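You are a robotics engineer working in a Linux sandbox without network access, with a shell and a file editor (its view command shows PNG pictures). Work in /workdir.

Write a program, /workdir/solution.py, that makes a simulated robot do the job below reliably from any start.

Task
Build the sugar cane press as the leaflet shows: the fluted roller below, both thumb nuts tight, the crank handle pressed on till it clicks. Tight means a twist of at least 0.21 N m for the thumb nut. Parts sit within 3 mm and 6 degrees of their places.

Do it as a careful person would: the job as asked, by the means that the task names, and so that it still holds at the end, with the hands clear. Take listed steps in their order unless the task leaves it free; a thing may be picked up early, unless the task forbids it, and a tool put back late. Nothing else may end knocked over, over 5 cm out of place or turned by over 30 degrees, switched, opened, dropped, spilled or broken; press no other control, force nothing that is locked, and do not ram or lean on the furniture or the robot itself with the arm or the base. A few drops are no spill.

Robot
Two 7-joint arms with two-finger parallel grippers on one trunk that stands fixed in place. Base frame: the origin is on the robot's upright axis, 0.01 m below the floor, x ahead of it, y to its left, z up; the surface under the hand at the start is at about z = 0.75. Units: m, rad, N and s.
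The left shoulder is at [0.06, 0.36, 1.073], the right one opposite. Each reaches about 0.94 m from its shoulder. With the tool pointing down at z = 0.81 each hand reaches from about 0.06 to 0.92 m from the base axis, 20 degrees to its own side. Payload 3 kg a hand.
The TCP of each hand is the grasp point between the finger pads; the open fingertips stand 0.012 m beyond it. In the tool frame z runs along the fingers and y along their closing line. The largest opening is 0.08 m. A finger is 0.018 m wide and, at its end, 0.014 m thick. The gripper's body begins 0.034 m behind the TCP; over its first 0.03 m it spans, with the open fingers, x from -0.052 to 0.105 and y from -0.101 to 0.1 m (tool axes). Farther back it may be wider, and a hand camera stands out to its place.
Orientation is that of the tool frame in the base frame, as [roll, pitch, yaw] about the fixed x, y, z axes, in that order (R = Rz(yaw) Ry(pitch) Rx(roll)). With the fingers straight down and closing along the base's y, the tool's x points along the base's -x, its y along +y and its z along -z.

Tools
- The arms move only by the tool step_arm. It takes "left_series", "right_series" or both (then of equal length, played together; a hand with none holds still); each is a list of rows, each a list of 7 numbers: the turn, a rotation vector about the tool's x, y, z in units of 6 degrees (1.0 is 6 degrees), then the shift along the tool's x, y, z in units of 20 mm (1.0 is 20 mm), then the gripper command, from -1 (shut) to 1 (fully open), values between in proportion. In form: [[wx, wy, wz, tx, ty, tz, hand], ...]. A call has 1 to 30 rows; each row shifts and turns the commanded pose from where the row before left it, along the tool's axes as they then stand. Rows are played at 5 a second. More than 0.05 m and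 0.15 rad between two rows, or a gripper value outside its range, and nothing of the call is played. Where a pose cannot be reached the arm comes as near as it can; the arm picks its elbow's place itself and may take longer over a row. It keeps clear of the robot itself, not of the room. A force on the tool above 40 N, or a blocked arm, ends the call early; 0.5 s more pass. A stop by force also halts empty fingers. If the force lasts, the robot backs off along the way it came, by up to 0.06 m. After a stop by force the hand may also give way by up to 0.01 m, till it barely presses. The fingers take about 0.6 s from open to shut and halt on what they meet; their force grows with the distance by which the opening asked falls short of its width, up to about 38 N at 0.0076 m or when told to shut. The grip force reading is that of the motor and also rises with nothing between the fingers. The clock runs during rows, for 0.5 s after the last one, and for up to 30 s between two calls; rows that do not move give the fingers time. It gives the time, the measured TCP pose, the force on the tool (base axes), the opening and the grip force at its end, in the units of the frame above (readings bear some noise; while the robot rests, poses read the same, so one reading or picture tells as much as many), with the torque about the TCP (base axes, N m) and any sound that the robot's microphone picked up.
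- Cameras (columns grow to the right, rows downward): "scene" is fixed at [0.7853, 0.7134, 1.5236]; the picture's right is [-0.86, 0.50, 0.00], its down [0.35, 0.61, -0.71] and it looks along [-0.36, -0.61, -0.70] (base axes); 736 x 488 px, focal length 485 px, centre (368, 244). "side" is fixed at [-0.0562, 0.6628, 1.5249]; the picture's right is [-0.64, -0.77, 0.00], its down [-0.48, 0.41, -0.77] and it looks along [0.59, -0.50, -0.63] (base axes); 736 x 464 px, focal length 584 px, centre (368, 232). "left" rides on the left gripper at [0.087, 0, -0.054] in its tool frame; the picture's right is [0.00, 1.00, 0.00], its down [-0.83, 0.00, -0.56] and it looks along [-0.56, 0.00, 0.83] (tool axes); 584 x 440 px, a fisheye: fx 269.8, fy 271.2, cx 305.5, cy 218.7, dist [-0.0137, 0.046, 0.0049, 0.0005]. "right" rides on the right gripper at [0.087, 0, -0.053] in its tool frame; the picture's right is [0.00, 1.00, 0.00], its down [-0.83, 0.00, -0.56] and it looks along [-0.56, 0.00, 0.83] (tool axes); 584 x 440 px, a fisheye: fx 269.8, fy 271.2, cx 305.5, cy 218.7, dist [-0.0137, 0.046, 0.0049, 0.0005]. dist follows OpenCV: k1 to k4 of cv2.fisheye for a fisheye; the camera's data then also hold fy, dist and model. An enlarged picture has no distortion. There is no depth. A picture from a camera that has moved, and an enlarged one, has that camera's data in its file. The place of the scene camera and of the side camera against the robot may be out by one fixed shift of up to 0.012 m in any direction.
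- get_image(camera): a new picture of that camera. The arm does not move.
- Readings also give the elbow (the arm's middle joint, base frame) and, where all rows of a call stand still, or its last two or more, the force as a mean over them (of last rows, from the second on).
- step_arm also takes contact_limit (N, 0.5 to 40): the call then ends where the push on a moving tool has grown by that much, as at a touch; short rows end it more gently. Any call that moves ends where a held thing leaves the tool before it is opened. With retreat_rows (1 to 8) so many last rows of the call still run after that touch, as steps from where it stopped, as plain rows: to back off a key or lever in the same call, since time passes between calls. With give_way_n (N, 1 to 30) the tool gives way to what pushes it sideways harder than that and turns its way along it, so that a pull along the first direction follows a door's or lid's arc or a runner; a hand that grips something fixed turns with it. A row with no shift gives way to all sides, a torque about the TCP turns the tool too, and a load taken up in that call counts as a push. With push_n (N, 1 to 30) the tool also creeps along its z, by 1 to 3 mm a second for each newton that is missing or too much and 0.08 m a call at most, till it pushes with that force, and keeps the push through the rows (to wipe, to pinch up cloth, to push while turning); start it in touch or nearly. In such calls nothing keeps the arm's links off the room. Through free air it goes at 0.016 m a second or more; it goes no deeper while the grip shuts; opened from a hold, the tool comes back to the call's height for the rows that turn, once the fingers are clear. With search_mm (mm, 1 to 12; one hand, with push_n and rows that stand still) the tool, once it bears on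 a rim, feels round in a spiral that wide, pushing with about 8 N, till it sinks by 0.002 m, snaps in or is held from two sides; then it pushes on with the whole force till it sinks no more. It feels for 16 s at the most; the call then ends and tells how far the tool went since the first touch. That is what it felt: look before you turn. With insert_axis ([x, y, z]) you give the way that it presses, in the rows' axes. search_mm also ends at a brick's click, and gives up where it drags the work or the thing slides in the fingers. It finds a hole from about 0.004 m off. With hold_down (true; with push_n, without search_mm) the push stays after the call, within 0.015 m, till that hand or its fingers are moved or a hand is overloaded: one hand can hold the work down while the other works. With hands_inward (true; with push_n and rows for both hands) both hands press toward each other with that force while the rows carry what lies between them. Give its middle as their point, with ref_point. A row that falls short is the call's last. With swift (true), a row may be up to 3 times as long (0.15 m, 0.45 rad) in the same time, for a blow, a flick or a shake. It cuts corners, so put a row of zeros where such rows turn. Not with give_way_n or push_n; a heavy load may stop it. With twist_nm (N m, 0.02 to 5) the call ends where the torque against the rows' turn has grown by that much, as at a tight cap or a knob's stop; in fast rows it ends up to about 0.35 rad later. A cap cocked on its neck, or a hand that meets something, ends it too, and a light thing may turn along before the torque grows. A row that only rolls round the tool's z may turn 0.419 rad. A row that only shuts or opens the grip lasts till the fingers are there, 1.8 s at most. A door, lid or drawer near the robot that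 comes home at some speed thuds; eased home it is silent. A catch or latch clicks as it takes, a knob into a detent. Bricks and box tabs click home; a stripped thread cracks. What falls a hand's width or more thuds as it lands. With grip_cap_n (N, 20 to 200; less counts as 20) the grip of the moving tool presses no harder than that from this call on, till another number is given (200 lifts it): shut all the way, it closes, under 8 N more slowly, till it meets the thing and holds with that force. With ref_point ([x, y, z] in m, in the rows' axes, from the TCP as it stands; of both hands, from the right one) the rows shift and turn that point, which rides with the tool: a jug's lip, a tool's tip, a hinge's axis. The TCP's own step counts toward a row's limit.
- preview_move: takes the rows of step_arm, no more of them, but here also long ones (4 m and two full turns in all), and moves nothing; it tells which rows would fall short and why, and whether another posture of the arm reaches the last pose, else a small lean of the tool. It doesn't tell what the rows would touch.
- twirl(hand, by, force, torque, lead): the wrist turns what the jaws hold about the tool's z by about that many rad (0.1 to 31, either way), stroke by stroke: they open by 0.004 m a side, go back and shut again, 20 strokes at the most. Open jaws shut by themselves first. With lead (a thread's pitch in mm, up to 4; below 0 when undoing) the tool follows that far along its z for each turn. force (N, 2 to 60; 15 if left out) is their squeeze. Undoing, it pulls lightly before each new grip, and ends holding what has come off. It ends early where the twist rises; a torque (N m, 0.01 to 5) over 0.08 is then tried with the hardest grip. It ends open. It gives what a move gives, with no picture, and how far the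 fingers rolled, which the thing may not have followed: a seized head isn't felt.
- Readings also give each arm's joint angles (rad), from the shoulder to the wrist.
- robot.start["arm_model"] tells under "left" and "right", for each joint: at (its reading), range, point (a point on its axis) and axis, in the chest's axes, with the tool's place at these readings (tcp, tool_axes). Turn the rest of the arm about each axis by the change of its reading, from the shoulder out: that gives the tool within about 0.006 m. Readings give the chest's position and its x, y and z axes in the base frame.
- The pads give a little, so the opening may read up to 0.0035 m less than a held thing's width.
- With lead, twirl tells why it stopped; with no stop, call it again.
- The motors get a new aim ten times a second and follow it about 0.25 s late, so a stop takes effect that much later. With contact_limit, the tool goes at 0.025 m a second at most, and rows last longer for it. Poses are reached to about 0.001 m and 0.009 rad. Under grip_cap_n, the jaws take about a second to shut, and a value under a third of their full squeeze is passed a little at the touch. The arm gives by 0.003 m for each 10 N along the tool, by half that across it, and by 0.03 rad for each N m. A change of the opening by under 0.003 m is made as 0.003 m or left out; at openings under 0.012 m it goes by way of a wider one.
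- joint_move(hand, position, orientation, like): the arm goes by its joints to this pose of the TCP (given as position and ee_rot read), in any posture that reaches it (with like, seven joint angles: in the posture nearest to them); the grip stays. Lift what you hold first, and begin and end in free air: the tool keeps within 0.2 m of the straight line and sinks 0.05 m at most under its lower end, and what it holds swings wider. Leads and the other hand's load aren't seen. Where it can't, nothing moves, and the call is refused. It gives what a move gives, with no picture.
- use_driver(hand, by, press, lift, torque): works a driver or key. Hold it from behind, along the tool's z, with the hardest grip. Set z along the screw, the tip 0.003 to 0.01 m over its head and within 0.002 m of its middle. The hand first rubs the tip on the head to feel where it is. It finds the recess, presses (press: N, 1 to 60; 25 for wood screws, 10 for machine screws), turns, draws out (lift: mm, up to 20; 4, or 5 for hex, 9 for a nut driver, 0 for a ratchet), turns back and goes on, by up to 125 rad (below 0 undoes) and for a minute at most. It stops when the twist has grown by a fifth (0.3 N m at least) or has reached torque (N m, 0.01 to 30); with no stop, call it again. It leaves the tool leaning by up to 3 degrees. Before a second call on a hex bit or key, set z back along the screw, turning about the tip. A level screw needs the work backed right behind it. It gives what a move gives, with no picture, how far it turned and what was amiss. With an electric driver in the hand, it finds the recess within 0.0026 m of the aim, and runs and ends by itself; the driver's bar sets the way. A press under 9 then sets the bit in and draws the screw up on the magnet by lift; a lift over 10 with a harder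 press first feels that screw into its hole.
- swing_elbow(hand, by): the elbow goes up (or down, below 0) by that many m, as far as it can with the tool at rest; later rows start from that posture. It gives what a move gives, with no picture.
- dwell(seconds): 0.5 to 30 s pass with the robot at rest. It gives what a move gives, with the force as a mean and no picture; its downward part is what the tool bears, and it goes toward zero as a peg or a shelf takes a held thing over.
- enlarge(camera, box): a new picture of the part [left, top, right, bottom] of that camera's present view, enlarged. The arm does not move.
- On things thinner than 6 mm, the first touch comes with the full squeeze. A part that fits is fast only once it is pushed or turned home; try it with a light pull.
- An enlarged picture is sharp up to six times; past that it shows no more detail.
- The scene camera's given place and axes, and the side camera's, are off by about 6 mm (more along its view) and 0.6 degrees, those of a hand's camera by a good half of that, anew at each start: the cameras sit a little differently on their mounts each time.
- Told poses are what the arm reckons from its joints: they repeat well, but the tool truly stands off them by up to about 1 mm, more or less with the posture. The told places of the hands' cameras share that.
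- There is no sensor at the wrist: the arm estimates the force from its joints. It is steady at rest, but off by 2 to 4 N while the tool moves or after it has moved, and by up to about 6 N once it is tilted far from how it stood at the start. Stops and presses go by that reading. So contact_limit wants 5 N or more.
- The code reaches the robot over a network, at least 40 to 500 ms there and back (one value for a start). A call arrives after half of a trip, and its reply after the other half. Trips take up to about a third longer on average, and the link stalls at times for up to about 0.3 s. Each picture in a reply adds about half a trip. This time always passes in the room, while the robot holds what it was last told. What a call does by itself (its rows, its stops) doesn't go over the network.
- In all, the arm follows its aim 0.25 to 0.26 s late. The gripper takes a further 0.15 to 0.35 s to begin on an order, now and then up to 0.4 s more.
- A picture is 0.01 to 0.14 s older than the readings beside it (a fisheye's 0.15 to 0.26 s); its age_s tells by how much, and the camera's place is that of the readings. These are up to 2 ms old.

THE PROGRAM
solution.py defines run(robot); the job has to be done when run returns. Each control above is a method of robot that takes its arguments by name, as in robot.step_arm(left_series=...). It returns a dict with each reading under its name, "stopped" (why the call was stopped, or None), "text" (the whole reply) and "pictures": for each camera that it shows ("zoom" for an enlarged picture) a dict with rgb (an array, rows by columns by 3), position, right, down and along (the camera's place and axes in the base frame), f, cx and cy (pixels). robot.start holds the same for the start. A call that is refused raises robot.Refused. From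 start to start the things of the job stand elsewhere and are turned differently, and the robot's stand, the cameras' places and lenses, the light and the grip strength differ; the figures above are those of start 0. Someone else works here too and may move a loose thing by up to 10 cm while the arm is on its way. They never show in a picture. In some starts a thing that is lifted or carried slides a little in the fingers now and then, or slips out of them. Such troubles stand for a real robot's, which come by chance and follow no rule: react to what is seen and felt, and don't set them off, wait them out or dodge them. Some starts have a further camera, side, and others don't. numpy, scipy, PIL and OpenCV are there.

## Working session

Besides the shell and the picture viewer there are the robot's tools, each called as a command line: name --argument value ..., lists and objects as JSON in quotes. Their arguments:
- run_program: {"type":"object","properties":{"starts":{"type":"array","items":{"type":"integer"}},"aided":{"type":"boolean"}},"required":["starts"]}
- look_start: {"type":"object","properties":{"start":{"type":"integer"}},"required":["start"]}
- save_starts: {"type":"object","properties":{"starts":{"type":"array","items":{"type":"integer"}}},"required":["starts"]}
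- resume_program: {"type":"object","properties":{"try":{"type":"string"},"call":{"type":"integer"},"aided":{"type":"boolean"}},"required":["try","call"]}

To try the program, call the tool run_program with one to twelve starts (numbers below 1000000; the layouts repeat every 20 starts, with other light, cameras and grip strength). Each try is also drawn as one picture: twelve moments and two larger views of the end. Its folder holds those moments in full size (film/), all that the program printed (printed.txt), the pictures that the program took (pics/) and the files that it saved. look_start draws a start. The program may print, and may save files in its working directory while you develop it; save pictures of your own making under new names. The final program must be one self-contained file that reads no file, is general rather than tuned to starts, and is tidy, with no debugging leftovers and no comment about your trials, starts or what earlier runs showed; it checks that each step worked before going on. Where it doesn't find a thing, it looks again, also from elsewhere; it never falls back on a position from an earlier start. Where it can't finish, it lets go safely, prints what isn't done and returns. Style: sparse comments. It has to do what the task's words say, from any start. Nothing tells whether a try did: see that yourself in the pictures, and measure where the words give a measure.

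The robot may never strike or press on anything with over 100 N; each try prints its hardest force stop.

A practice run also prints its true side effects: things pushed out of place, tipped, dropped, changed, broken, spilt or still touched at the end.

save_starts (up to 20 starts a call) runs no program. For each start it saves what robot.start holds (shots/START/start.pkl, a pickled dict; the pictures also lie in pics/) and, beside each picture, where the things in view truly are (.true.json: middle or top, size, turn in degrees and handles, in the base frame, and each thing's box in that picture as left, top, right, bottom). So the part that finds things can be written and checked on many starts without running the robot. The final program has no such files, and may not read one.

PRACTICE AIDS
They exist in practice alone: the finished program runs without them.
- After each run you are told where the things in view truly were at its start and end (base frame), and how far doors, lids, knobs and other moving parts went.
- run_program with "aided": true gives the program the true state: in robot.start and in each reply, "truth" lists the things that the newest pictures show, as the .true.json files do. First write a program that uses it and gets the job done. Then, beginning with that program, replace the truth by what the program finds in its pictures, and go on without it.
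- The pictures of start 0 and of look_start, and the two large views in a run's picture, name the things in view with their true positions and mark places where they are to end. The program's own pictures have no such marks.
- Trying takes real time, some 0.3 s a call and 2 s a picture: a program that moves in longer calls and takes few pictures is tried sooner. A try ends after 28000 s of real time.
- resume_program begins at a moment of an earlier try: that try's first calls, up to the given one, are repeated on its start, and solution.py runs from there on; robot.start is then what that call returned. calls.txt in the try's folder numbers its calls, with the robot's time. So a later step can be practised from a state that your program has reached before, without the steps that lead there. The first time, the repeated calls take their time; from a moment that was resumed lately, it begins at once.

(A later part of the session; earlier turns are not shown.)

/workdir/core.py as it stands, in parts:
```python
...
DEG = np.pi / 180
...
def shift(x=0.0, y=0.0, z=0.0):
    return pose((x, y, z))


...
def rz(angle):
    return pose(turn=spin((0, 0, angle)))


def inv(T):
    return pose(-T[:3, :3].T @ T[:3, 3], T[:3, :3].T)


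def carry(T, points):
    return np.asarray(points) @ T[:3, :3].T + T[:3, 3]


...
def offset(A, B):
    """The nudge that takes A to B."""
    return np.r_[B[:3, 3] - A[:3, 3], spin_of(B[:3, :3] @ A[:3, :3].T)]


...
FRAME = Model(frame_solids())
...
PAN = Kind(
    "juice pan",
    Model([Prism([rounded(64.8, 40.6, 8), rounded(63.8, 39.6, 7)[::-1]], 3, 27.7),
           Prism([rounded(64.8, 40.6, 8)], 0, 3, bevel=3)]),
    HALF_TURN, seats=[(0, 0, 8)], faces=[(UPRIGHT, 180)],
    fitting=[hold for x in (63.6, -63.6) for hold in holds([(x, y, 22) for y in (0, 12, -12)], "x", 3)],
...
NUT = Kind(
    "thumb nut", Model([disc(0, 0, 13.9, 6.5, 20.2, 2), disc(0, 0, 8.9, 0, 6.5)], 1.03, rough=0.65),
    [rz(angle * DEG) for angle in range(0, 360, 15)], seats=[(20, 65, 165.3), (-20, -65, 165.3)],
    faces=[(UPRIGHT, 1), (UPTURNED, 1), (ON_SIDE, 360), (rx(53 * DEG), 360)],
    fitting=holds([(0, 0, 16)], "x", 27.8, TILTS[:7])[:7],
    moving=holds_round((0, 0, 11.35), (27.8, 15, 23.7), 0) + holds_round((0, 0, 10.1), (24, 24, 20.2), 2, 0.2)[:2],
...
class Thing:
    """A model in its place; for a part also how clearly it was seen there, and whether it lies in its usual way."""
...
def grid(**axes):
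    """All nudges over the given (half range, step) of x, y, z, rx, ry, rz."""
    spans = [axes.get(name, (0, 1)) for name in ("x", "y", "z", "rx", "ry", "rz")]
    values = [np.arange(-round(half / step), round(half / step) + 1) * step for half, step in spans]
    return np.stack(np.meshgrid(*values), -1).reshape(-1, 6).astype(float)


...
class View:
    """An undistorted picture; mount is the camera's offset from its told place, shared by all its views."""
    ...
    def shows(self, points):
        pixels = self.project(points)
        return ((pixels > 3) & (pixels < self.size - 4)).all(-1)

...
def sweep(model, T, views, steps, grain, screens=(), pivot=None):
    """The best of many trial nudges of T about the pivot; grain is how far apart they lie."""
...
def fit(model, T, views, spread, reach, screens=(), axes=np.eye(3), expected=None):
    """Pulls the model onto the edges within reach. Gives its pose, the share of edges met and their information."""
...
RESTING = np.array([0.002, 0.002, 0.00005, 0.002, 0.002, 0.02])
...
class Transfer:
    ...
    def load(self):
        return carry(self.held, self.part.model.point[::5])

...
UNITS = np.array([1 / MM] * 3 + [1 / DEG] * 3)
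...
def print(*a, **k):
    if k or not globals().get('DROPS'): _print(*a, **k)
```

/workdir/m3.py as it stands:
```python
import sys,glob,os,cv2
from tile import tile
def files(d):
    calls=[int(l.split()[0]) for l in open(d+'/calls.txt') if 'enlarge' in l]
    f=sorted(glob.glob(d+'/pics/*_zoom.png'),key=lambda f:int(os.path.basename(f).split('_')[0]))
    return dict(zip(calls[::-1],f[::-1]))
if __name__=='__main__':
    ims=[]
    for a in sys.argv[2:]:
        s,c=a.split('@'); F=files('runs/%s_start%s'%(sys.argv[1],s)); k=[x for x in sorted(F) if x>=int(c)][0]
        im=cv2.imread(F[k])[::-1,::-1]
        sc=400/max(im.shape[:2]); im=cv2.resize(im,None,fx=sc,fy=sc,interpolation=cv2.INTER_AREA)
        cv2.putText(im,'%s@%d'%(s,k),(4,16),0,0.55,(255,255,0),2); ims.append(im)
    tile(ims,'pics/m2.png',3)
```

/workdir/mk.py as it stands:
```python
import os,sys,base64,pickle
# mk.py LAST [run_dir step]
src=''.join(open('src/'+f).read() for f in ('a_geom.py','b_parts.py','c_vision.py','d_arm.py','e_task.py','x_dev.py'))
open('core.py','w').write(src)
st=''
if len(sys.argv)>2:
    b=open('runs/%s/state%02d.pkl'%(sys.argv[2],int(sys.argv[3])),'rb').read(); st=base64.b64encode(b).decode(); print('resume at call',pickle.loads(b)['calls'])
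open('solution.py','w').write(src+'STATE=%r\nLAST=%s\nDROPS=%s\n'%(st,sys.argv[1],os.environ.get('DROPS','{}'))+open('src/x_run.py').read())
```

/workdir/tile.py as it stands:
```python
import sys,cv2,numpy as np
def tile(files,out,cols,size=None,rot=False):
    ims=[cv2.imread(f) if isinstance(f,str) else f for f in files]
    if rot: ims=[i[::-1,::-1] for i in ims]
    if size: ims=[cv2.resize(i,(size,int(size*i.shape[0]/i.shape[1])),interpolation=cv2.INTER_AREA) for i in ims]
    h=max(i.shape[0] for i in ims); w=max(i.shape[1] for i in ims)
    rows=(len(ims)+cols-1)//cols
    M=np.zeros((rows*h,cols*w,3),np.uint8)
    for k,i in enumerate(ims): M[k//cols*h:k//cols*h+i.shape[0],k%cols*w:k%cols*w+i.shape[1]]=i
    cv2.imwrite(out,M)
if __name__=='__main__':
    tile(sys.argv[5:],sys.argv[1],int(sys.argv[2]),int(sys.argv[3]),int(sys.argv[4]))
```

```bash
cd /workdir && sed -n 1,215p src/c_vision.py; ls runs/044_start316/pics | head -8; cat runs/044_start316/pics/$(ls runs/044_start316/pics | grep json | sed -n 8p); cat off.py | head -30
```

```text
# ---------------------------------------------------------------- seeing

def edge_field(lab, blur):
    """Per pixel, the direction of the colour edge as (cos, sin) of twice its angle, scaled by its clarity."""
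    gx, gy = cv2.Scharr(lab, -1, 1, 0) / 32, cv2.Scharr(lab, -1, 0, 1) / 32
    xx, yy, xy = (cv2.GaussianBlur(dot(a, b), (0, 0), blur) for a, b in ((gx, gx), (gy, gy), (gx, gy)))
    return np.dstack([xx - yy, 2 * xy]) / (xx + yy + 1.6 ** 2)[..., None]


def sample(image, pixels, how=cv2.INTER_LINEAR):
    pixels = pixels.astype(np.float32)
    return cv2.remap(image, pixels[..., 0], pixels[..., 1], how)


def grid(**axes):
    """All nudges over the given (half range, step) of x, y, z, rx, ry, rz."""
    spans = [axes.get(name, (0, 1)) for name in ("x", "y", "z", "rx", "ry", "rz")]
    values = [np.arange(-round(half / step), round(half / step) + 1) * step for half, step in spans]
    return np.stack(np.meshgrid(*values), -1).reshape(-1, 6).astype(float)


def plane(xs, ys, z):
    return np.stack(np.meshgrid(xs, ys, z), -1)[:, :, 0]


def in_axes(turn):
    return np.kron(np.eye(2), turn)


class View:
    """An undistorted picture; mount is the camera's offset from its told place, shared by all its views."""

    def __init__(self, picture, mount, hand):
        u, _, v = np.linalg.svd(np.c_[picture["right"], picture["down"], picture["along"]])
        self.told, self.mount, self.hand = pose(picture["position"], u @ v), mount, hand
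        self.f, self.centre = picture["f"], np.array([picture["cx"], picture["cy"]]) - 0.5
        lab = cv2.cvtColor(np.asarray(picture["rgb"], np.float32) / 255, cv2.COLOR_RGB2Lab)
        self.lab = cv2.GaussianBlur(lab, (0, 0), 0.7)
        self.size = np.array(lab.shape[1::-1])
        self.fields = {}
        self.picture, self.call = picture, DEV["calls"]  #dev

    @property
    def T(self):
        return self.told @ pose(self.mount[:3], spin(self.mount[3:]))

    def project(self, points):
        local = carry(inv(self.T), points)
        return local[..., :2] / np.maximum(local[..., 2:], 1e-3) * self.f + self.centre

    def shows(self, points):
        pixels = self.project(points)
        return ((pixels > 3) & (pixels < self.size - 4)).all(-1)

    def sees(self, points, screens):
        """Which points are in the picture and hidden neither by the screens nor by the hand."""
        seen = self.shows(points)
        for screen in [*screens, self.hand]:
            seen[seen] = ~screen.hides(points[seen], self.T[:3, 3])
        return seen

    def unexplained(self, things):
        """A mask without the edges of the things."""
        mask = np.ones(self.lab.shape[:2], np.float32)
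        for thing in things:
            for u, v in Outline(thing.model, thing.T, self, most=9000).placed(thing.T)[1].round().astype(int):
                mask[v - 1:v + 2, u - 1:u + 2] = 0
        return mask

    def pixel_size(self, point):
        return max(carry(inv(self.T), point)[2], 0.03) / self.f

    def along_sight(self, point, steps):
        """The nudges with their rise turned into the line of sight."""
        sight = point - self.T[:3, 3]
        return steps + steps[:, 2:3] * np.r_[sight[:2] / sight[2], 0, 0, 0, 0]

    def field(self, level):
        if level not in self.fields:
            lab = self.lab
            for _ in range(level):
                lab = cv2.pyrDown(lab)
            self.fields[level] = edge_field(lab / np.float32(1.25 ** level), 0.7)
        return self.fields[level]

    def nearest_edges(self, pixels, normals, reach):
        """Signed distance along each normal to the likeliest edge, and that edge's clarity."""
        steps = np.arange(-np.ceil(reach) - 1, np.ceil(reach) + 1.01, 0.5)
        line = pixels[:, None] + steps[:, None] * normals[:, None]
        beside = (normals[:, ::-1] * [1.5, -1.5])[:, None]
        colours = sum(sample(self.lab, line + k * beside, cv2.INTER_CUBIC) for k in (-1, 0, 1)) / 3
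        slope, steps = np.linalg.norm(colours[:, 2:] - colours[:, :-2], axis=2), steps[2:-2]
        before, here, after = slope[:, :-2], slope[:, 1:-1], slope[:, 2:]
        merit = ((here > before) & (here >= after)) * here ** 0.7 * np.exp(-0.5 * (steps / (0.6 * reach)) ** 2)
        best = np.arange(len(pixels)), merit.argmax(1)
        a, b, c = before[best], here[best], after[best]
        distance = steps[best[1]] + 0.5 * np.clip(0.5 * (a - c) / (a - 2 * b + c - 1e-9), -1, 1)
        return distance, np.clip((b - 0.8) / 2.2, 0, 1) * (merit[best] > 0)


class Outline:
    """The edge points of a model that one view can show."""

    def __init__(self, model, T, view, screens=(), most=700):
        self.view, eye = view, view.T[:3, 3]
        index, points, rim = model.outline(carry(inv(T), eye))
        keep = view.sees(carry(T, points), screens)
        sight = unit(carry(inv(T), eye) - points)
        length = np.linalg.norm(np.cross(model.tangent[index], sight), axis=1)
        keep = np.flatnonzero(keep & (length > 0.15))
        keep = keep[::len(keep) // most + 1]
        self.points, self.tangents = points[keep], model.tangent[index[keep]]
        self.weights = np.where(rim[keep], 1, 0.4) * length[keep]
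        self.pixel = view.pixel_size(carry(T, self.points.mean(0) if len(keep) else model.middle))

    def level(self, size):
        """How often the picture has to be halved for pixels of this size."""
        return int(np.clip(np.round(np.log2(size / self.pixel)), 0, 4))

    def placed(self, T):
        points = carry(T, self.points)
        pixels = self.view.project(points)
        along = unit(self.view.project(carry(T, self.points + 1e-4 * self.tangents)) - pixels)
        return points, pixels, along[:, ::-1] * [-1, 1]


def outlines(model, T, views, screens=(), most=700):
    found = [Outline(model, T, view, screens, most) for view in views]
    return [outline for outline in found if len(outline.points) >= 15]


def sweep(model, T, views, steps, grain, screens=(), pivot=None):
    """The best of many trial nudges of T about the pivot; grain is how far apart they lie."""
    pivot = carry(T, model.middle) if pivot is None else pivot
    turns, total = spin(steps[:, 3:]), np.zeros(len(steps))
    for outline in outlines(model, T, views, screens, 250):
        points, _, n = outline.placed(T)
        level = outline.level(grain / 2)
        pixels = outline.view.project((points - pivot) @ turns.transpose(0, 2, 1) + pivot + steps[:, None, :3])
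        wanted = np.c_[n[:, 0] ** 2 - n[:, 1] ** 2, 2 * n[:, 0] * n[:, 1]]
        total += dot(sample(outline.view.field(level), pixels / 2 ** level), wanted) @ outline.weights
    best = np.argmax(total - 1e-6 * np.abs(steps).sum(1))
    return pose(pivot + steps[best, :3], turns[best]) @ pose(-pivot) @ T


def fit(model, T, views, spread, reach, screens=(), axes=np.eye(3), expected=None):
    """Pulls the model onto the edges within reach. Gives its pose, the share of edges met and their information."""
    expected = T if expected is None else expected
    prior = in_axes(axes) @ np.diag(1 / np.square(spread)) @ in_axes(axes).T
    for k, scale in enumerate((1, 0.8, 0.6, 0.45, 0.3, 0.2, 0, 0)):
        if k in (0, 3):
            seen = outlines(model, T, views, screens)
        information, pull, met, count = np.zeros((6, 6)), np.zeros(6), 0.0, 1e-9
        for outline in seen:
            view = outline.view
            window = max(2.5, max(reach * scale, 2 * model.rough) / outline.pixel)
            points, pixels, normals = outline.placed(T)
            miss, clarity = view.nearest_edges(pixels, normals, window)
            slope = np.stack([dot(view.project(points + 1e-6 * e) - pixels, normals) for e in np.eye(3)], 1) / 1e-6
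            rows = np.c_[slope, np.cross(points - T[:3, 3], slope)]
            weight = outline.weights * clarity / (1 + (2.5 * miss / window) ** 2) ** 2 / (0.5 * window) ** 2
            information += rows.T @ (rows * weight[:, None])
            pull += rows.T @ (weight * miss)
            if scale == 0:
                level = outline.level(model.rough)
                field = sample(view.field(level), (pixels + miss[:, None] * normals)[None] / 2 ** level)[0]
                wanted = np.c_[normals[:, 0] ** 2 - normals[:, 1] ** 2, 2 * normals[:, 0] * normals[:, 1]]
                met += outline.weights @ (clarity * (np.abs(miss) < 0.6 * window) * (dot(unit(field), wanted) > 0.75))
                count += outline.weights.sum()
        T = nudged(T, np.linalg.solve(information + prior, pull + prior @ offset(T, expected)))
    return T, met / count, information


ON_TABLE = np.array([0.02, 0.02, 0.0004, 0.002, 0.002, 0.3])
STANDING = np.array([0.005, 0.005, 0.002, 0.0005, 0.0005, 0.1])
GRIPPED = np.array([0.001, 0.001, 0.001, 0.005, 0.01, 0.01])
ANCHORED = np.array([0.002, 0.002, 0.001, 0.001, 0.001, 0.002])
RESTING = np.array([0.002, 0.002, 0.00005, 0.002, 0.002, 0.02])
GUIDED = np.array([0.0002, 0.0002, 0.003, 0.005, 0.005, 0.005])
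HINGED = np.array([0.001, 0.002, 0.001, 0.002, 0.1, 0.002])
LOOSE = np.array([0.01, 0.01, 0.01, 0.02, 0.02, 0.1])


class Chart:
    """Edges of several views, drawn on level planes over the table, for finding shapes anywhere on it."""
    CELL, BINS = 1.5 * MM, 12

    def __init__(self, views, table, screens=(), known=()):
        self.table, self.sheets, self.layers = table, [], {}
        fine = self.CELL / 2
        for view in views:
            eye = view.T[:3, 3]
            rays = np.c_[(np.array(SIGNS).clip(0) * view.size - view.centre) / view.f, np.ones(4)] @ view.T[:3, :3].T
            corners = eye[:2] + np.clip(rays[:, :2] / np.maximum(-rays[:, 2:], 0.05), -1.1, 1.1) * (eye[2] - table)
            origin = corners.min(0)
            xs, ys = (np.arange(a, b + 8 * fine, fine) for a, b in zip(origin, corners.max(0)))
            pixels = np.array([view.project(plane(xs, [y], table))[0] for y in ys], np.float32)
            unexplained = sample(view.unexplained(known), pixels)
            field = cv2.pyrDown(edge_field(sample(view.lab, pixels), 1.0) * unexplained[..., None])
            points = plane(xs[2::4], ys[2::4], table)
            slant = np.linalg.norm((points - eye)[..., :2], axis=2) / (eye[2] - table)
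            valid = cv2.erode(view.sees(points, screens).astype(np.uint8), None)
            weight = cv2.resize((valid / (0.15 + slant ** 2)).astype(np.float32), field.shape[1::-1])
            self.sheets.append((np.dstack([field * weight[..., None], weight]), origin, eye))
        self.origin = np.min([origin for _, origin, _ in self.sheets], 0)
        far = np.max([origin + np.array(sheet.shape[1::-1]) * self.CELL for sheet, origin, _ in self.sheets], 0)
        self.size = tuple(int(n) for n in (far - self.origin) / self.CELL)

    def layer(self, level):
        """For each edge direction, how well it is met at level * 4 mm over the table."""
        if level not in self.layers:
            total = 0
            for sheet, origin, eye in self.sheets:
                scale = 1 - level * 4 * MM / (eye[2] - self.table)
                corner = (eye[:2] + (origin - eye[:2]) * scale - self.origin) / self.CELL
000_left.json
000_left.png
000_right.json
000_right.png
000_scene.json
000_scene.png
000_side.json
000_side.png
{"position": [0.5031, -0.2302, 1.0805], "right": [-0.2822, 0.9594, -0.003], "down": [0.5488, 0.1639, 0.8198], "along": [0.7869, 0.2296, -0.5727], "f": 709.1, "cx": 262.2, "cy": 517.9, "age_s": 0.199}import pickle,sys,time,glob,os,re
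import numpy as np
np.set_printoptions(precision=2,suppress=True,linewidth=200)
from core import *
def load(d):
    P,T=pickle.load(open(d+'/data.pkl','rb'))
    mounts={}
    txt=open(d+'/log.txt').read()
    for m in re.finditer(r'calibrated (\w+) \[(.*?)\] \[(.*?)\] \[(.*?)\]',txt,re.S):
        f=lambda s:np.array(s.split(),float)
        mounts[m[1]]=f(m[4])/1000; F=pose(f(m[2])/1000,spin(f(m[3])*DEG))
    V=[View(p['pic'],mounts[p['hand']],hand_screen(p['T'],p['width'])) for p in P]
    for v,p in zip(V,P): v.tag=p['tag']; v.rgb=p['pic']['rgb']
    return F,V,T
DIRS=sorted(glob.glob('runs/008_*')+glob.glob('runs/009_*'))
def overlay(view,things,scale=1):
    im=cv2.resize(np.ascontiguousarray(view.rgb[...,::-1]),None,fx=scale,fy=scale,interpolation=cv2.INTER_CUBIC)
    for t in things:
        o=Outline(t.model,t.T,view,(),5000)
        if len(o.points):
            for u,v in o.placed(t.T)[1]: cv2.circle(im,(int(round((u+.5)*scale-.5)),int(round((v+.5)*scale-.5))),0,(0,255,0),-1)
    return im
```

```bash
cd /workdir && cp solution.py /tmp/final_v9.py && python3 mk.py 12 >/dev/null && cp /tmp/final_v9.py solution.py && cat > t33.py <<'EOF'
import sys,json,cv2,numpy as np
np.set_printoptions(precision=1,suppress=True,linewidth=200)
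from core import *
from m3 import files
CASES={'316':(0.724,-0.1645,0.736,1.8),'310':(0.569,-0.084,0.738,4.6),'312':(0.4887,-0.0918,0.738,2.3),'314':(0.5765,-0.202,0.750,-6.7)}
s=sys.argv[1]; x,y,z,a=CASES[s]; F0=shift(x,y,z)@rz(a*DEG)
F=files('runs/044_start'+s)
nothing=Thing(NUT.model,shift(5,5,5))
for k in sorted(F):
    if k<70 or k>int(sys.argv[2]): continue
    p=json.load(open(F[k][:-3]+'json')); p['rgb']=cv2.imread(F[k])[...,::-1]
    v=View(p,np.zeros(6),nothing)
    home=F0@PAN.seats[0]
    if v.shows(carry(home,PAN.model.point)).mean()<0.8: continue
    T=sweep(FRAME,F0,[v],grid(x=(0.008,0.001),y=(0.008,0.001)),0.001)
    T,sc,_=fit(FRAME,T,[v],np.array([.004,.004,.004,.006,.006,.01]),0.003)
    P,ps,_=fit(PAN.model,T@PAN.seats[0],[v],RESTING,0.003,[Thing(FRAME,T)])
    print(s,k,'%.2f %.2f'%(sc,ps),offset(PAN.seats[0],inv(T)@P)*UNITS)
EOF
for s in 316 310; do python3 t33.py $s 450 > /tmp/o$s.txt & done; wait; cat /tmp/o316.txt /tmp/o310.txt
```

```text
316 73 0.56 0.58 [ 0.42 -1.6  -0.01 -0.07 -0.01  1.04]
316 77 0.82 0.97 [ 0.46  0.88  0.    0.   -0.06 -0.33]
316 90 0.28 0.55 [-1.09 -1.18 -0.01 -0.01  0.   -0.15]
316 91 0.29 0.54 [-1.9  -1.49  0.01 -0.    0.   -0.49]
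316 94 0.39 0.18 [-0.94 -0.84 -0.01  0.   -0.   -0.54]
316 95 0.38 0.17 [-0.89 -0.83 -0.    0.   -0.   -0.54]
316 101 0.81 0.71 [ 0.4   0.4   0.    0.01 -0.05  0.03]
316 114 0.55 0.54 [ 0.4  -0.34 -0.01 -0.05 -0.02 -0.26]
316 117 0.52 0.40 [ 0.33 -0.35 -0.   -0.03  0.07 -0.18]
316 153 0.53 0.60 [ 0.29 -0.49 -0.01  0.04  0.01 -0.09]
316 157 0.54 0.57 [ 0.14 -0.69 -0.01  0.01  0.03 -0.06]
316 175 0.24 0.42 [-1.32 -1.58 -0.01 -0.01 -0.    0.43]
316 176 0.28 0.42 [-1.01 -0.98 -0.01 -0.01  0.   -0.05]
316 179 0.22 0.36 [-1.15 -1.4  -0.01 -0.01 -0.    0.4 ]
316 180 0.24 0.41 [-1.23 -1.47 -0.01 -0.01  0.    0.26]
316 185 0.45 0.51 [ 0.02  0.29 -0.01  0.    0.01  0.3 ]
316 200 0.66 0.56 [ 0.43  0.9   0.    0.01  0.02 -0.12]
316 203 0.58 0.53 [ 0.47  0.61  0.01  0.01 -0.   -0.47]
316 206 0.63 0.64 [ 0.05  0.72 -0.   -0.01  0.04  0.01]
316 228 0.47 0.36 [ 0.   -0.32 -0.   -0.02 -0.06 -0.42]
316 231 0.48 0.36 [ 0.02  0.43 -0.    0.   -0.06 -0.45]
316 259 0.61 0.65 [ 0.17  0.51 -0.   -0.01  0.03 -0.23]
316 282 0.50 0.54 [ 0.04 -0.59 -0.01  0.01 -0.02 -0.11]
316 285 0.50 0.46 [-0.06 -0.53 -0.    0.04 -0.06 -0.17]
316 328 0.54 0.53 [ 0.4  -0.55  0.   -0.01  0.01  0.38]
316 331 0.60 0.51 [ 0.61 -0.96 -0.   -0.02 -0.05 -0.51]
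316 334 0.57 0.62 [-0.   -1.91  0.01 -0.01  0.02  0.14]
316 343 0.63 0.73 [ 0.04 -1.7   0.01 -0.03 -0.03  0.43]
316 355 0.18 0.00 [ 0.    0.03  0.   -0.   -0.    0.  ]
316 356 0.18 0.00 [-0.02  0.02  0.   -0.   -0.    0.  ]
316 358 0.18 0.00 [ 0.   -0.01 -0.    0.    0.   -0.  ]
316 359 0.18 0.00 [0. 0. 0. 0. 0. 0.]
316 367 0.47 0.44 [ 0.39 -2.01  0.    0.    0.   -0.46]
316 381 0.19 0.23 [ 0.73 -0.03 -0.   -0.    0.01 -0.14]
316 385 0.20 0.24 [ 0.79  0.07 -0.   -0.    0.01 -0.23]
316 420 0.22 0.24 [ 0.57 -1.11 -0.   -0.01 -0.01  0.08]
316 421 0.35 0.23 [ 0.45 -0.8   0.   -0.   -0.01 -0.04]
316 423 0.24 0.16 [ 0.52  0.87 -0.    0.01  0.    0.23]
316 424 0.32 0.09 [ 0.54  0.68 -0.   -0.   -0.    0.19]
316 431 0.49 0.48 [ 0.94 -0.95 -0.01 -0.06 -0.02  0.5 ]
310 72 0.42 0.14 [-0.86  0.36 -0.   -0.01 -0.    0.78]
310 79 0.81 0.85 [ 0.54  1.21 -0.02  0.05 -0.05 -0.32]
310 92 0.41 0.49 [ 0.75  0.62 -0.   -0.01 -0.   -0.34]
310 93 0.40 0.49 [ 0.78  0.73 -0.   -0.01 -0.   -0.28]
310 96 0.45 0.19 [ 0.24  0.48 -0.    0.   -0.    0.02]
310 97 0.46 0.20 [ 0.06  0.73 -0.    0.   -0.    0.01]
310 102 0.77 0.65 [ 0.54  0.86  0.    0.01 -0.   -0.45]
310 117 0.71 0.56 [ 0.44  0.49  0.   -0.03  0.05 -0.39]
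310 120 0.68 0.52 [ 0.46  0.41  0.   -0.01  0.04 -0.25]
310 140 0.67 0.71 [ 0.74  0.99 -0.    0.05 -0.05 -0.27]
310 143 0.65 0.71 [ 0.62  1.06 -0.01  0.04 -0.05 -0.3 ]
310 165 0.36 0.42 [ 0.58  0.4   0.    0.01  0.   -0.43]
310 166 0.37 0.41 [ 0.54  0.59  0.    0.01  0.   -0.46]
310 168 0.35 0.38 [ 0.77  1.13  0.    0.   -0.01  0.2 ]
310 169 0.35 0.37 [ 0.8   1.23  0.    0.01 -0.01  0.17]
310 174 0.63 0.51 [ 0.54  0.87  0.01 -0.01 -0.   -0.41]
310 187 0.58 0.45 [ 0.38  1.31  0.    0.01 -0.01 -0.42]
310 190 0.55 0.43 [ 0.34  1.09  0.    0.   -0.03 -0.45]
310 213 0.58 0.52 [ 0.39  0.98 -0.01  0.02 -0.   -0.34]
310 218 0.56 0.51 [ 0.37  1.1  -0.01  0.03  0.01 -0.3 ]
310 238 0.15 0.03 [ 0.47  0.   -0.    0.    0.    0.06]
310 239 0.15 0.03 [ 0.51  0.   -0.    0.    0.    0.1 ]
310 242 0.14 0.00 [ 0.07 -0.    0.    0.    0.   -0.  ]
310 243 0.15 0.00 [-0.17  0.   -0.   -0.   -0.    0.02]
310 248 0.44 0.41 [ 0.49  0.68  0.01  0.    0.   -0.43]
310 262 0.24 0.22 [ 0.73  1.56 -0.   -0.    0.   -0.26]
310 266 0.22 0.22 [ 0.77  0.95  0.    0.    0.   -0.36]
310 304 0.27 0.20 [ 0.51 -0.38  0.    0.   -0.01 -0.2 ]
310 305 0.35 0.21 [ 0.45  0.81 -0.    0.   -0.   -0.25]
310 307 0.26 0.19 [ 0.47  1.41  0.   -0.01 -0.01 -0.07]
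310 308 0.37 0.21 [ 0.33  0.88 -0.   -0.01 -0.   -0.07]
310 314 0.51 0.30 [ 1.07  0.33 -0.   -0.02 -0.01 -1.28]
310 348 0.29 0.32 [ 0.19  1.28  0.   -0.02  0.01 -0.64]
310 349 0.38 0.41 [ 0.21  1.33 -0.   -0.01  0.01 -0.48]
310 352 0.35 0.36 [ 0.2   1.28 -0.   -0.01  0.01 -0.65]
310 353 0.38 0.36 [ 0.23  1.23 -0.   -0.01  0.01 -0.49]
310 358 0.35 0.36 [ 0.37  1.5  -0.    0.01  0.02 -0.37]
310 372 0.34 0.09 [-0.21  0.71 -0.    0.   -0.    0.11]
310 373 0.33 0.08 [-0.04  0.27 -0.   -0.    0.   -0.02]
310 376 0.39 0.01 [-0.15  0.1  -0.   -0.    0.   -0.02]
310 377 0.35 0.01 [-0.13 -0.42 -0.   -0.    0.    0.04]
310 397 0.57 0.75 [ 0.22  2.25  0.02 -0.08 -0.01 -0.42]
```

```bash
cd /workdir && sed -n 255,345p runs/044_start316/calls.txt | awk '{printf "%s:%s:%s ", $1,$2,substr($4,1,4)}'; python3 m3.py 044 316@259 316@282 316@292 316@300 316@322 316@328 316@331 316@334 316@343
```

```text
255:453.8:step 256:453.9:enla 257:454.1:prev 258:458.4:step 259:458.4:enla 260:475.2:prev 261:478.5:step 262:478.6:enla 263:478.8:prev 264:482.0:step 265:482.1:enla 266:482.4:prev 267:486.6:step 268:486.7:enla 269:502.3:prev 270:504.7:step 271:504.8:enla 272:507.3:step 273:507.4:enla 274:509.1:step 275:510.5:step 276:513.1:step 277:514.7:step 278:515.2:prev 279:521.9:step 280:522.8:step 281:522.9:enla 282:523.1:enla 283:525.4:step 284:525.5:enla 285:525.7:enla 286:527.5:step 287:529.1:step 288:530.5:step 289:532.0:step 290:533.6:step 291:533.6:enla 292:539.9:step 293:542.5:join 294:542.7:prev 295:549.4:step 296:550.8:step 297:550.9:enla 298:553.4:step 299:553.5:enla 300:555.4:step 301:556.8:step 302:559.4:step 303:561.0:step 304:561.5:prev 305:568.1:step 306:569.7:step 307:569.8:enla 308:570.8:step 309:573.4:step 310:575.0:step 311:576.8:step 312:580.0:step 313:583.0:join 314:583.2:prev 315:588.7:step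 316:588.8:enla 317:591.5:step 318:591.6:enla 319:593.7:step 320:595.1:step 321:597.8:step 322:599.3:step 323:599.8:prev 324:603.4:step 325:605.2:step 326:605.5:prev 327:609.7:step 328:609.8:enla 329:610.1:prev 330:613.3:step 331:613.4:enla 332:613.6:prev 333:617.8:step 334:617.9:enla 335:631.2:prev 336:634.6:step 337:634.7:enla 338:635.0:prev 339:638.4:step 340:638.5:enla 341:638.7:prev 342:643.0:step 343:643.0:enla 344:653.4:prev 345:658.0:step 
```

View /workdir/pics/m2.png

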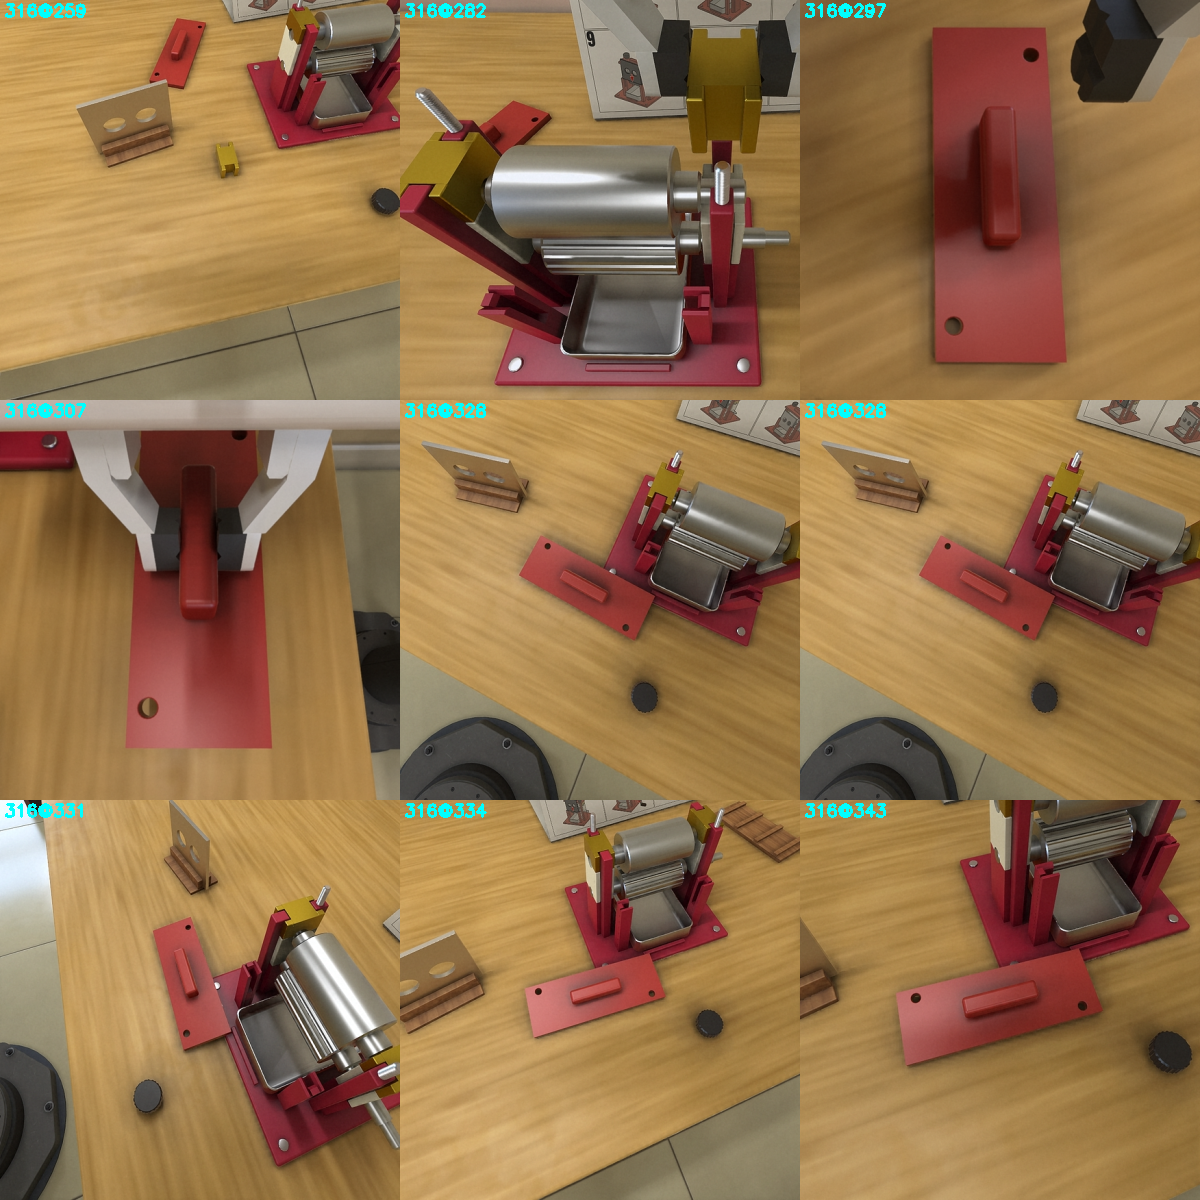

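```bash
cd /workdir && cat > t34.py <<'EOF'
import sys,json,cv2,numpy as np
from core import *
from m3 import files
np.set_printoptions(precision=1,suppress=True,linewidth=200)
E={ # nuts, talls, shorts, bridge, pan (x,y), nut z
'310':([(584,-18),(554,-150),(574,-149),(563,-19),(564,-19),(574,-149),(570,-84)],(569,-82),913),
'311':([(533,-95),(503,-228),(514,-96),(524,-226),(513,-97),(523,-226),(518,-161)],(518,-161),911),
'312':([(506,-26),(471,-158),(486,-27),(492,-157),(491,-157),(486,-26),(489,-92)],(487,-92),913),
'313':([(544,-18),(490,-143),(524,-16),(510,-145),(524,-16),(510,-145),(518,-81)],(518,-81),908),
'314':([(604,-140),(549,-264),(569,-267),(584,-137),(569,-267),(584,-137),(577,-202)],(577,-201),925),
'315':([(485,-108),(437,-236),(457,-237),(465,-107),(464,-108),(458,-237),(461,-173)],(461,-172),911),
'316':([(742,-99),(706,-230),(722,-99),(726,-230),(726,-230),(722,-99),(724,-165)],(724,-167),911),
'317':([(540,-56),(486,-181),(506,-183),(520,-53),(506,-182),(520,-53),(514,-119)],(513,-118),910),
'318':([(524,-124),(491,-256),(511,-254),(504,-124),(510,-255),(504,-125),(508,-190)],(507,-190),925),
'319':([(502,-48),(464,-179),(482,-48),(484,-179),(481,-49),(484,-179),(483,-114)],(484,-114),914)}
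nothing=Thing(NUT.model,shift(5,5,5))
for s in sys.argv[1:]:
    P,pan,z=E[s]; P=np.array(P,float); c=P.mean(0); d=P[0]-P[1]; a=np.arctan2(d[1],d[0])-np.arctan2(130,40)
    F0=shift(*c/1000,(z-175)/1000)@rz(a); F=files('runs/044_start'+s); out=[]
    for k in sorted(F):
        if k<70: continue
        p=json.load(open(F[k][:-3]+'json')); p['rgb']=cv2.imread(F[k])[...,::-1]
        v=View(p,np.zeros(6),nothing)
        if v.shows(carry(F0@PAN.seats[0],PAN.model.point)).mean()<0.8: continue
        T=sweep(FRAME,F0,[v],grid(x=(0.008,0.001),y=(0.008,0.001)),0.001)
        T,sc,_=fit(FRAME,T,[v],np.array([.004,.004,.004,.006,.006,.01]),0.003)
        Q,ps,_=fit(PAN.model,T@PAN.seats[0],[v],RESTING,0.003,[Thing(FRAME,T)])
        if ps>0.6 and sc>0.5: out.append('%d:%.1f,%.1f'%(k,*(offset(PAN.seats[0],inv(T)@Q)*UNITS)[:2]))
    print(s,*out,'TRUE',carry(inv(F0),np.r_[pan,0]/1000)[:2]*1000)
EOF
python3 t34.py 310 311 312 313 314 > /tmp/a.txt & python3 t34.py 315 316 317 318 319 > /tmp/b.txt; wait; cat /tmp/a.txt /tmp/b.txt
```

```text
310 79:0.5,1.2 102:0.5,0.9 140:0.8,1.0 143:0.6,1.1 397:0.2,2.2 TRUE [0.1 2. ]
311 79:-0.7,0.7 144:-0.5,-0.4 147:-0.5,-0.3 433:-0.2,3.7 TRUE [-0.3  0.3]
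312 78:-0.8,0.2 122:0.2,0.3 143:-0.9,-0.2 147:-0.9,-0.6 200:-0.2,-1.0 223:-1.1,0.2 439:-0.5,1.3 TRUE [-1.7 -0.1]
313 106:1.0,0.2 132:1.1,-0.2 147:1.1,-0.0 151:1.1,-0.0 174:-0.0,-0.4 177:0.1,-0.2 451:-0.6,4.5 TRUE [ 0.9 -0.3]
314 80:0.1,0.2 102:-0.0,-0.1 118:-0.1,1.0 121:-0.0,1.0 141:0.2,-0.0 145:0.3,0.2 192:-0.2,0.9 223:-0.1,-0.1 226:0.3,0.1 408:0.0,0.4 411:0.4,0.5 417:0.4,1.3 481:-0.5,1.3 TRUE [0.3 1. ]
315 78:0.0,0.1 91:0.3,0.0 102:0.2,0.0 116:-0.1,0.1 119:-0.1,0.1 141:0.4,-0.5 145:0.2,0.1 440:-0.1,0.9 TRUE [-0.   0.3]
316 77:0.5,0.9 101:0.4,0.3 153:0.4,-0.6 206:0.1,0.7 259:0.2,0.5 334:-0.0,-1.9 343:0.0,-1.7 TRUE [-0.1 -2.4]
317 78:-0.4,0.3 99:-0.4,0.1 115:-0.5,0.2 119:-0.5,0.3 140:-0.3,-0.0 143:-0.3,0.0 483:-0.6,-0.3 TRUE [-0.2  0.1]
318 102:0.1,-0.0 117:0.2,0.0 121:0.2,0.1 145:0.7,-0.4 149:0.8,-0.3 274:0.1,0.3 277:0.8,-0.2 358:-0.2,0.5 TRUE [-0.4 -0.3]
319 79:0.7,-0.2 100:-0.3,-0.4 143:0.6,-0.6 147:0.4,-0.6 TRUE [ 1.1 -0.3]
```

```bash
cd /workdir && cat src/x_dev.py src/x_run.py; cat sumc.py; ls runs | cut -c1-3 | uniq -c | tr '\n' ' '; grep -l CHAOS runs/*/log.txt | wc -l; grep -h CHAOS runs/*/log.txt | wc -l
```

```text
# ---- dev
import pickle, time, traceback, os, base64
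np.set_printoptions(precision=2, suppress=True, linewidth=220)
UNITS = np.array([1 / MM] * 3 + [1 / DEG] * 3)
DEV = dict(calls=0, snaps=0, log=None, truth={}, t=0)
def note(*a):
    if DEV['log']: print("%4d" % DEV['calls'], *a, file=DEV['log'], flush=True)
def show(T): return np.r_[T[:3, 3] / MM, spin_of(T[:3, :3]) / DEG].round(1)
def snap(tag, view, *things):
    if not DEV['log']: return
    im = cv2.resize(np.ascontiguousarray(view.picture['rgb'][..., ::-1]), None, fx=1.5, fy=1.5, interpolation=cv2.INTER_CUBIC)
    for t, c in zip(things, [(0, 255, 0), (255, 255, 0)] * 9):
        o = Outline(t.model, t.T, view, [x for x in things if x is not t], 5000)
        if len(o.points):
            for u, v in o.placed(t.T)[1]: cv2.circle(im, (int(round((u + .5) * 1.5 - .5)), int(round((v + .5) * 1.5 - .5))), 1, c, -1)
    DEV['snaps'] += 1
    cv2.imwrite("s%04d_%s.jpg" % (view.call, tag), im[::-1, ::-1], [1, 85])
class Spy:
    def __init__(self, robot): self.robot, self.start, self.Refused = robot, robot.start, robot.Refused
    def __getattr__(self, name):
        def f(**k):
            DEV['calls'] += 1
            try: r = getattr(self.robot, name)(**k)
            except self.Refused as e: note("REFUSED", name, e); raise
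            if r.get('stopped') and 'as much as was asked' not in r['stopped']: note("STOP", name, r['stopped'])
            if name == 'preview_move' and 'fall short' in r['text']: note("PREVIEW", r['text'][:300].replace('\n', ' | '))
            if name == 'step_arm': [note("SHORT", l[:200]) for l in r['text'].split('\n') if 'out of reach' in l]
            for key in r:
                if 'sound' in key or 'hear' in key: note("SOUND", key, r[key])
            if 'truth' in r and DEV.get('lost') and name == 'enlarge':
                what, F = DEV.pop('lost'); DEV['calls'] += 1
                seen = [t for x in (r['truth'], self.robot.get_image(camera='scene')['truth']) for t in (sum(x.values(), []) if isinstance(x, dict) else x)]
                for c, t in {tuple((carry(inv(F), t['centre']) / MM).round().astype(int).tolist()): t for t in seen if t['name'] == what}.items():
                    note("TRUE", what, c, ((np.array(t['foot_top_z']) - F[2, 3]) / MM).round(), round(t['yaw'] - heading(F) / DEG), 'tilt', t.get('tilt'))
            DEV['t'] = r.get('time_s', DEV['t'])
            for h in ('left', 'right'):
                if h + '_elbow' in r and abs(r[h + '_elbow'][1]) > DEV.get(h, 0.5) + 0.02: DEV[h] = abs(r[h + '_elbow'][1]); note("ELBOW", h, r[h + '_elbow'])
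            return r
        return f
MODELS = dict(FRAME=FRAME, LEAFLET=LEAFLET, ROLLER_REST=ROLLER_REST, PLATE_REST=PLATE_REST, SURROUNDINGS=SURROUNDINGS)
def dump(job, step):
    if not DEV['log']: return
    pack = lambda L: [(ORDER.index(t.kind) if t.kind else [k for k, m in MODELS.items() if m is t.model][0], t.T, t.score, t.usual) for t in L]
    start = job.arms[0].robot.start
    slim = {k: v for k, v in start.items() if k not in ('pictures', 'text', 'truth')}
    slim['pictures'] = {h: dict(start['pictures'][h], rgb=start['pictures'][h]['rgb'].shape) for h in ('left', 'right')}
    pickle.dump(dict(step=step, calls=DEV['calls'], start=slim, table=job.table, fixed=pack(job.fixed), built=pack(job.built), loose=pack(job.loose),
                     arms=[(a.mount, a.frame, a.opening) for a in job.arms]), open('state%02d.pkl' % step, 'wb'))
def restore(robot, d):
    now = robot.start
    for p in d['start']['pictures'].values(): p['rgb'] = np.zeros(p['rgb'], np.uint8)
    robot.start = d['start']; job = Assembly(robot)
    job.arms[0].state.update(now)
    un = lambda L: [Thing(ORDER[k].model, T, ORDER[k], s, f if isinstance(f, bool) else f == 0) if isinstance(k, int) else Thing(MODELS[k], T, None, s, f) for k, T, s, f in L]
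    job.table, job.fixed, job.built, job.loose = d['table'], un(d['fixed']), un(d['built']), un(d['loose']); job.frame = job.fixed[0]
    for a, (m, f, o) in zip(job.arms, d['arms']): a.mount, a.frame, a.opening = m, f, o
    DEV['calls'] = d['calls']
    if hasattr(robot, 'robot'): job.arms[0].call('dwell', seconds=0.5)
    return job

def chaos(transfer, route):
    drops = DEV.get('drops', {})
    if DEV.get('step') in drops and not transfer.stopover:
        lo, hi = drops.pop(DEV['step']); arm = transfer.arm
        poses = arm.course(route, 0.03, 0.14, eased=False); k = max(4, min(int(DEV['rng'].uniform(lo, hi) + len(poses) * (lo < 0)), len(poses) + 4)); poses += poses[-1:] * 4
        rows = arm.rows(poses[:k]); arm.opening = min(arm.width + (0.03 if transfer.part.kind is PAN else 0.012), 0.08)
        for r in rows[-4:]: r[6] = arm.opening / 0.04 - 1
        for i in range(-len(rows) // 30 * 30, 0, 30): arm.call("step_arm", **{arm.name + "_series": rows[i:i + 30 or None]})
        lost = Thing(transfer.part.model, transfer.T, transfer.part.kind)
        note("CHAOS", k, len(poses) - 4, show(inv(arm.frame) @ transfer.T)); DEV['lost'] = (lost.kind.name, arm.frame)
        raise Setback("test drop")
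_print = print
def print(*a, **k):
    if k or not globals().get('DROPS'): _print(*a, **k)
def run(robot):
    DEV.update(log=open('log.txt', 'w'), calls=0, drops=dict(DROPS), rng=np.random.default_rng(int(robot.start['left_position'][0] * 1e4)))
    robot = Spy(robot); t0 = time.time()
    try:
        if STATE:
            d = pickle.loads(base64.b64decode(STATE)); job = restore(robot, d); first = d['step']
        else:
            job = Assembly(robot); job.survey(); first = 0
        DEV['job'] = job
        steps = [(kind, seat) for kind in ORDER for seat in kind.seats]
        for n in range(first, LAST):
            DEV['step'] = n; dump(job, n); note("STEP", n, steps[n][0].name, DEV['t'], round(time.time() - t0))
            try: job.install(*steps[n])
            except Setback as e:
                note("FAILED", n, e)
                if not DROPS or n in (2, 3, 7) or job.carried: raise
                job.built.append(Thing(steps[n][0].model, shift(2.0), steps[n][0]))
        dump(job, LAST)
        for a in job.arms: job.park(a)
        note('DONE', DEV['t'], round(time.time() - t0))
    except Exception as e:
        traceback.print_exc(file=DEV['log']); print('EXC', e)
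    DEV['log'].close()
import sys,glob,re
for d in sorted(glob.glob('runs/%s_*'%sys.argv[1])):
    out=[]; cur=None
    for l in open(d+'/log.txt'):
        w=l.split()
        if len(w)<2: continue
        if w[1]=='STEP': cur=dict(n=w[3][:5],c=int(w[0]),s=0,f='',d=0); out.append(cur)
        if cur:
            if w[0].isdigit(): cur['e']=int(w[0])
            if w[1]=='SETBACK' and 'test drop' not in l: cur['s']+=1
            if w[1]=='CHAOS': cur['d']+=1
            if w[1]=='FAILED': cur['f']='FAIL'
    print(d[-3:],*['%s@%d+%d%s%s'%(c['n'],c['c'],c['e']-c['c'],'/s%d'%c['s'] if c['s'] else '',c['f']) for c in out if c['s'] or c['f'] or c['e']-c['c']>125],'drops',sum(c['d'] for c in out))
      1 002       1 003       1 004       1 006       1 007       3 008       6 009       1 010       1 011       1 012       1 013       1 014       1 015       1 016       3 017       1 018       8 019       4 020      12 021       1 022       1 023       1 024       1 025       1 026       1 027       1 028       1 029      10 030      10 031      10 032       1 033       1 034      10 035      10 036      10 037      10 038       3 039       8 040      10 041       1 042       1 043      10 044 51
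332
```

```bash
cd /workdir && grep -l CHAOS runs/*/log.txt | cut -d/ -f2 | tr '\n' ' '; ls runs/040_start245/pics | tail -4; ls runs/040_start245/film | head -30; nproc
```

```text
022_start110 023_start110 024_start110 030_start120 030_start121 030_start123 030_start124 030_start127 030_start128 030_start133 030_start135 030_start136 030_start138 032_start161 032_start163 032_start165 032_start167 032_start169 032_start171 032_start173 032_start175 032_start177 032_start179 037_start220 037_start222 037_start224 037_start226 037_start228 037_start230 037_start232 037_start234 037_start236 037_start238 040_start241 040_start243 040_start245 040_start247 040_start249 040_start251 040_start253 040_start255 041_start187 041_start193 041_start197 041_start199 041_start200 041_start202 041_start204 041_start206 041_start212 041_start216 998_zoom.json
998_zoom.png
999_zoom.json
999_zoom.png
00_0s.png
01_81s.png
02_208s.png
03_445s.png
04_859s.png
05_1200s.png
06_1926s.png
07_2526s.png
08_3162s.png
09_3697s.png
10_4347s.png
11_5002s.png
2
```

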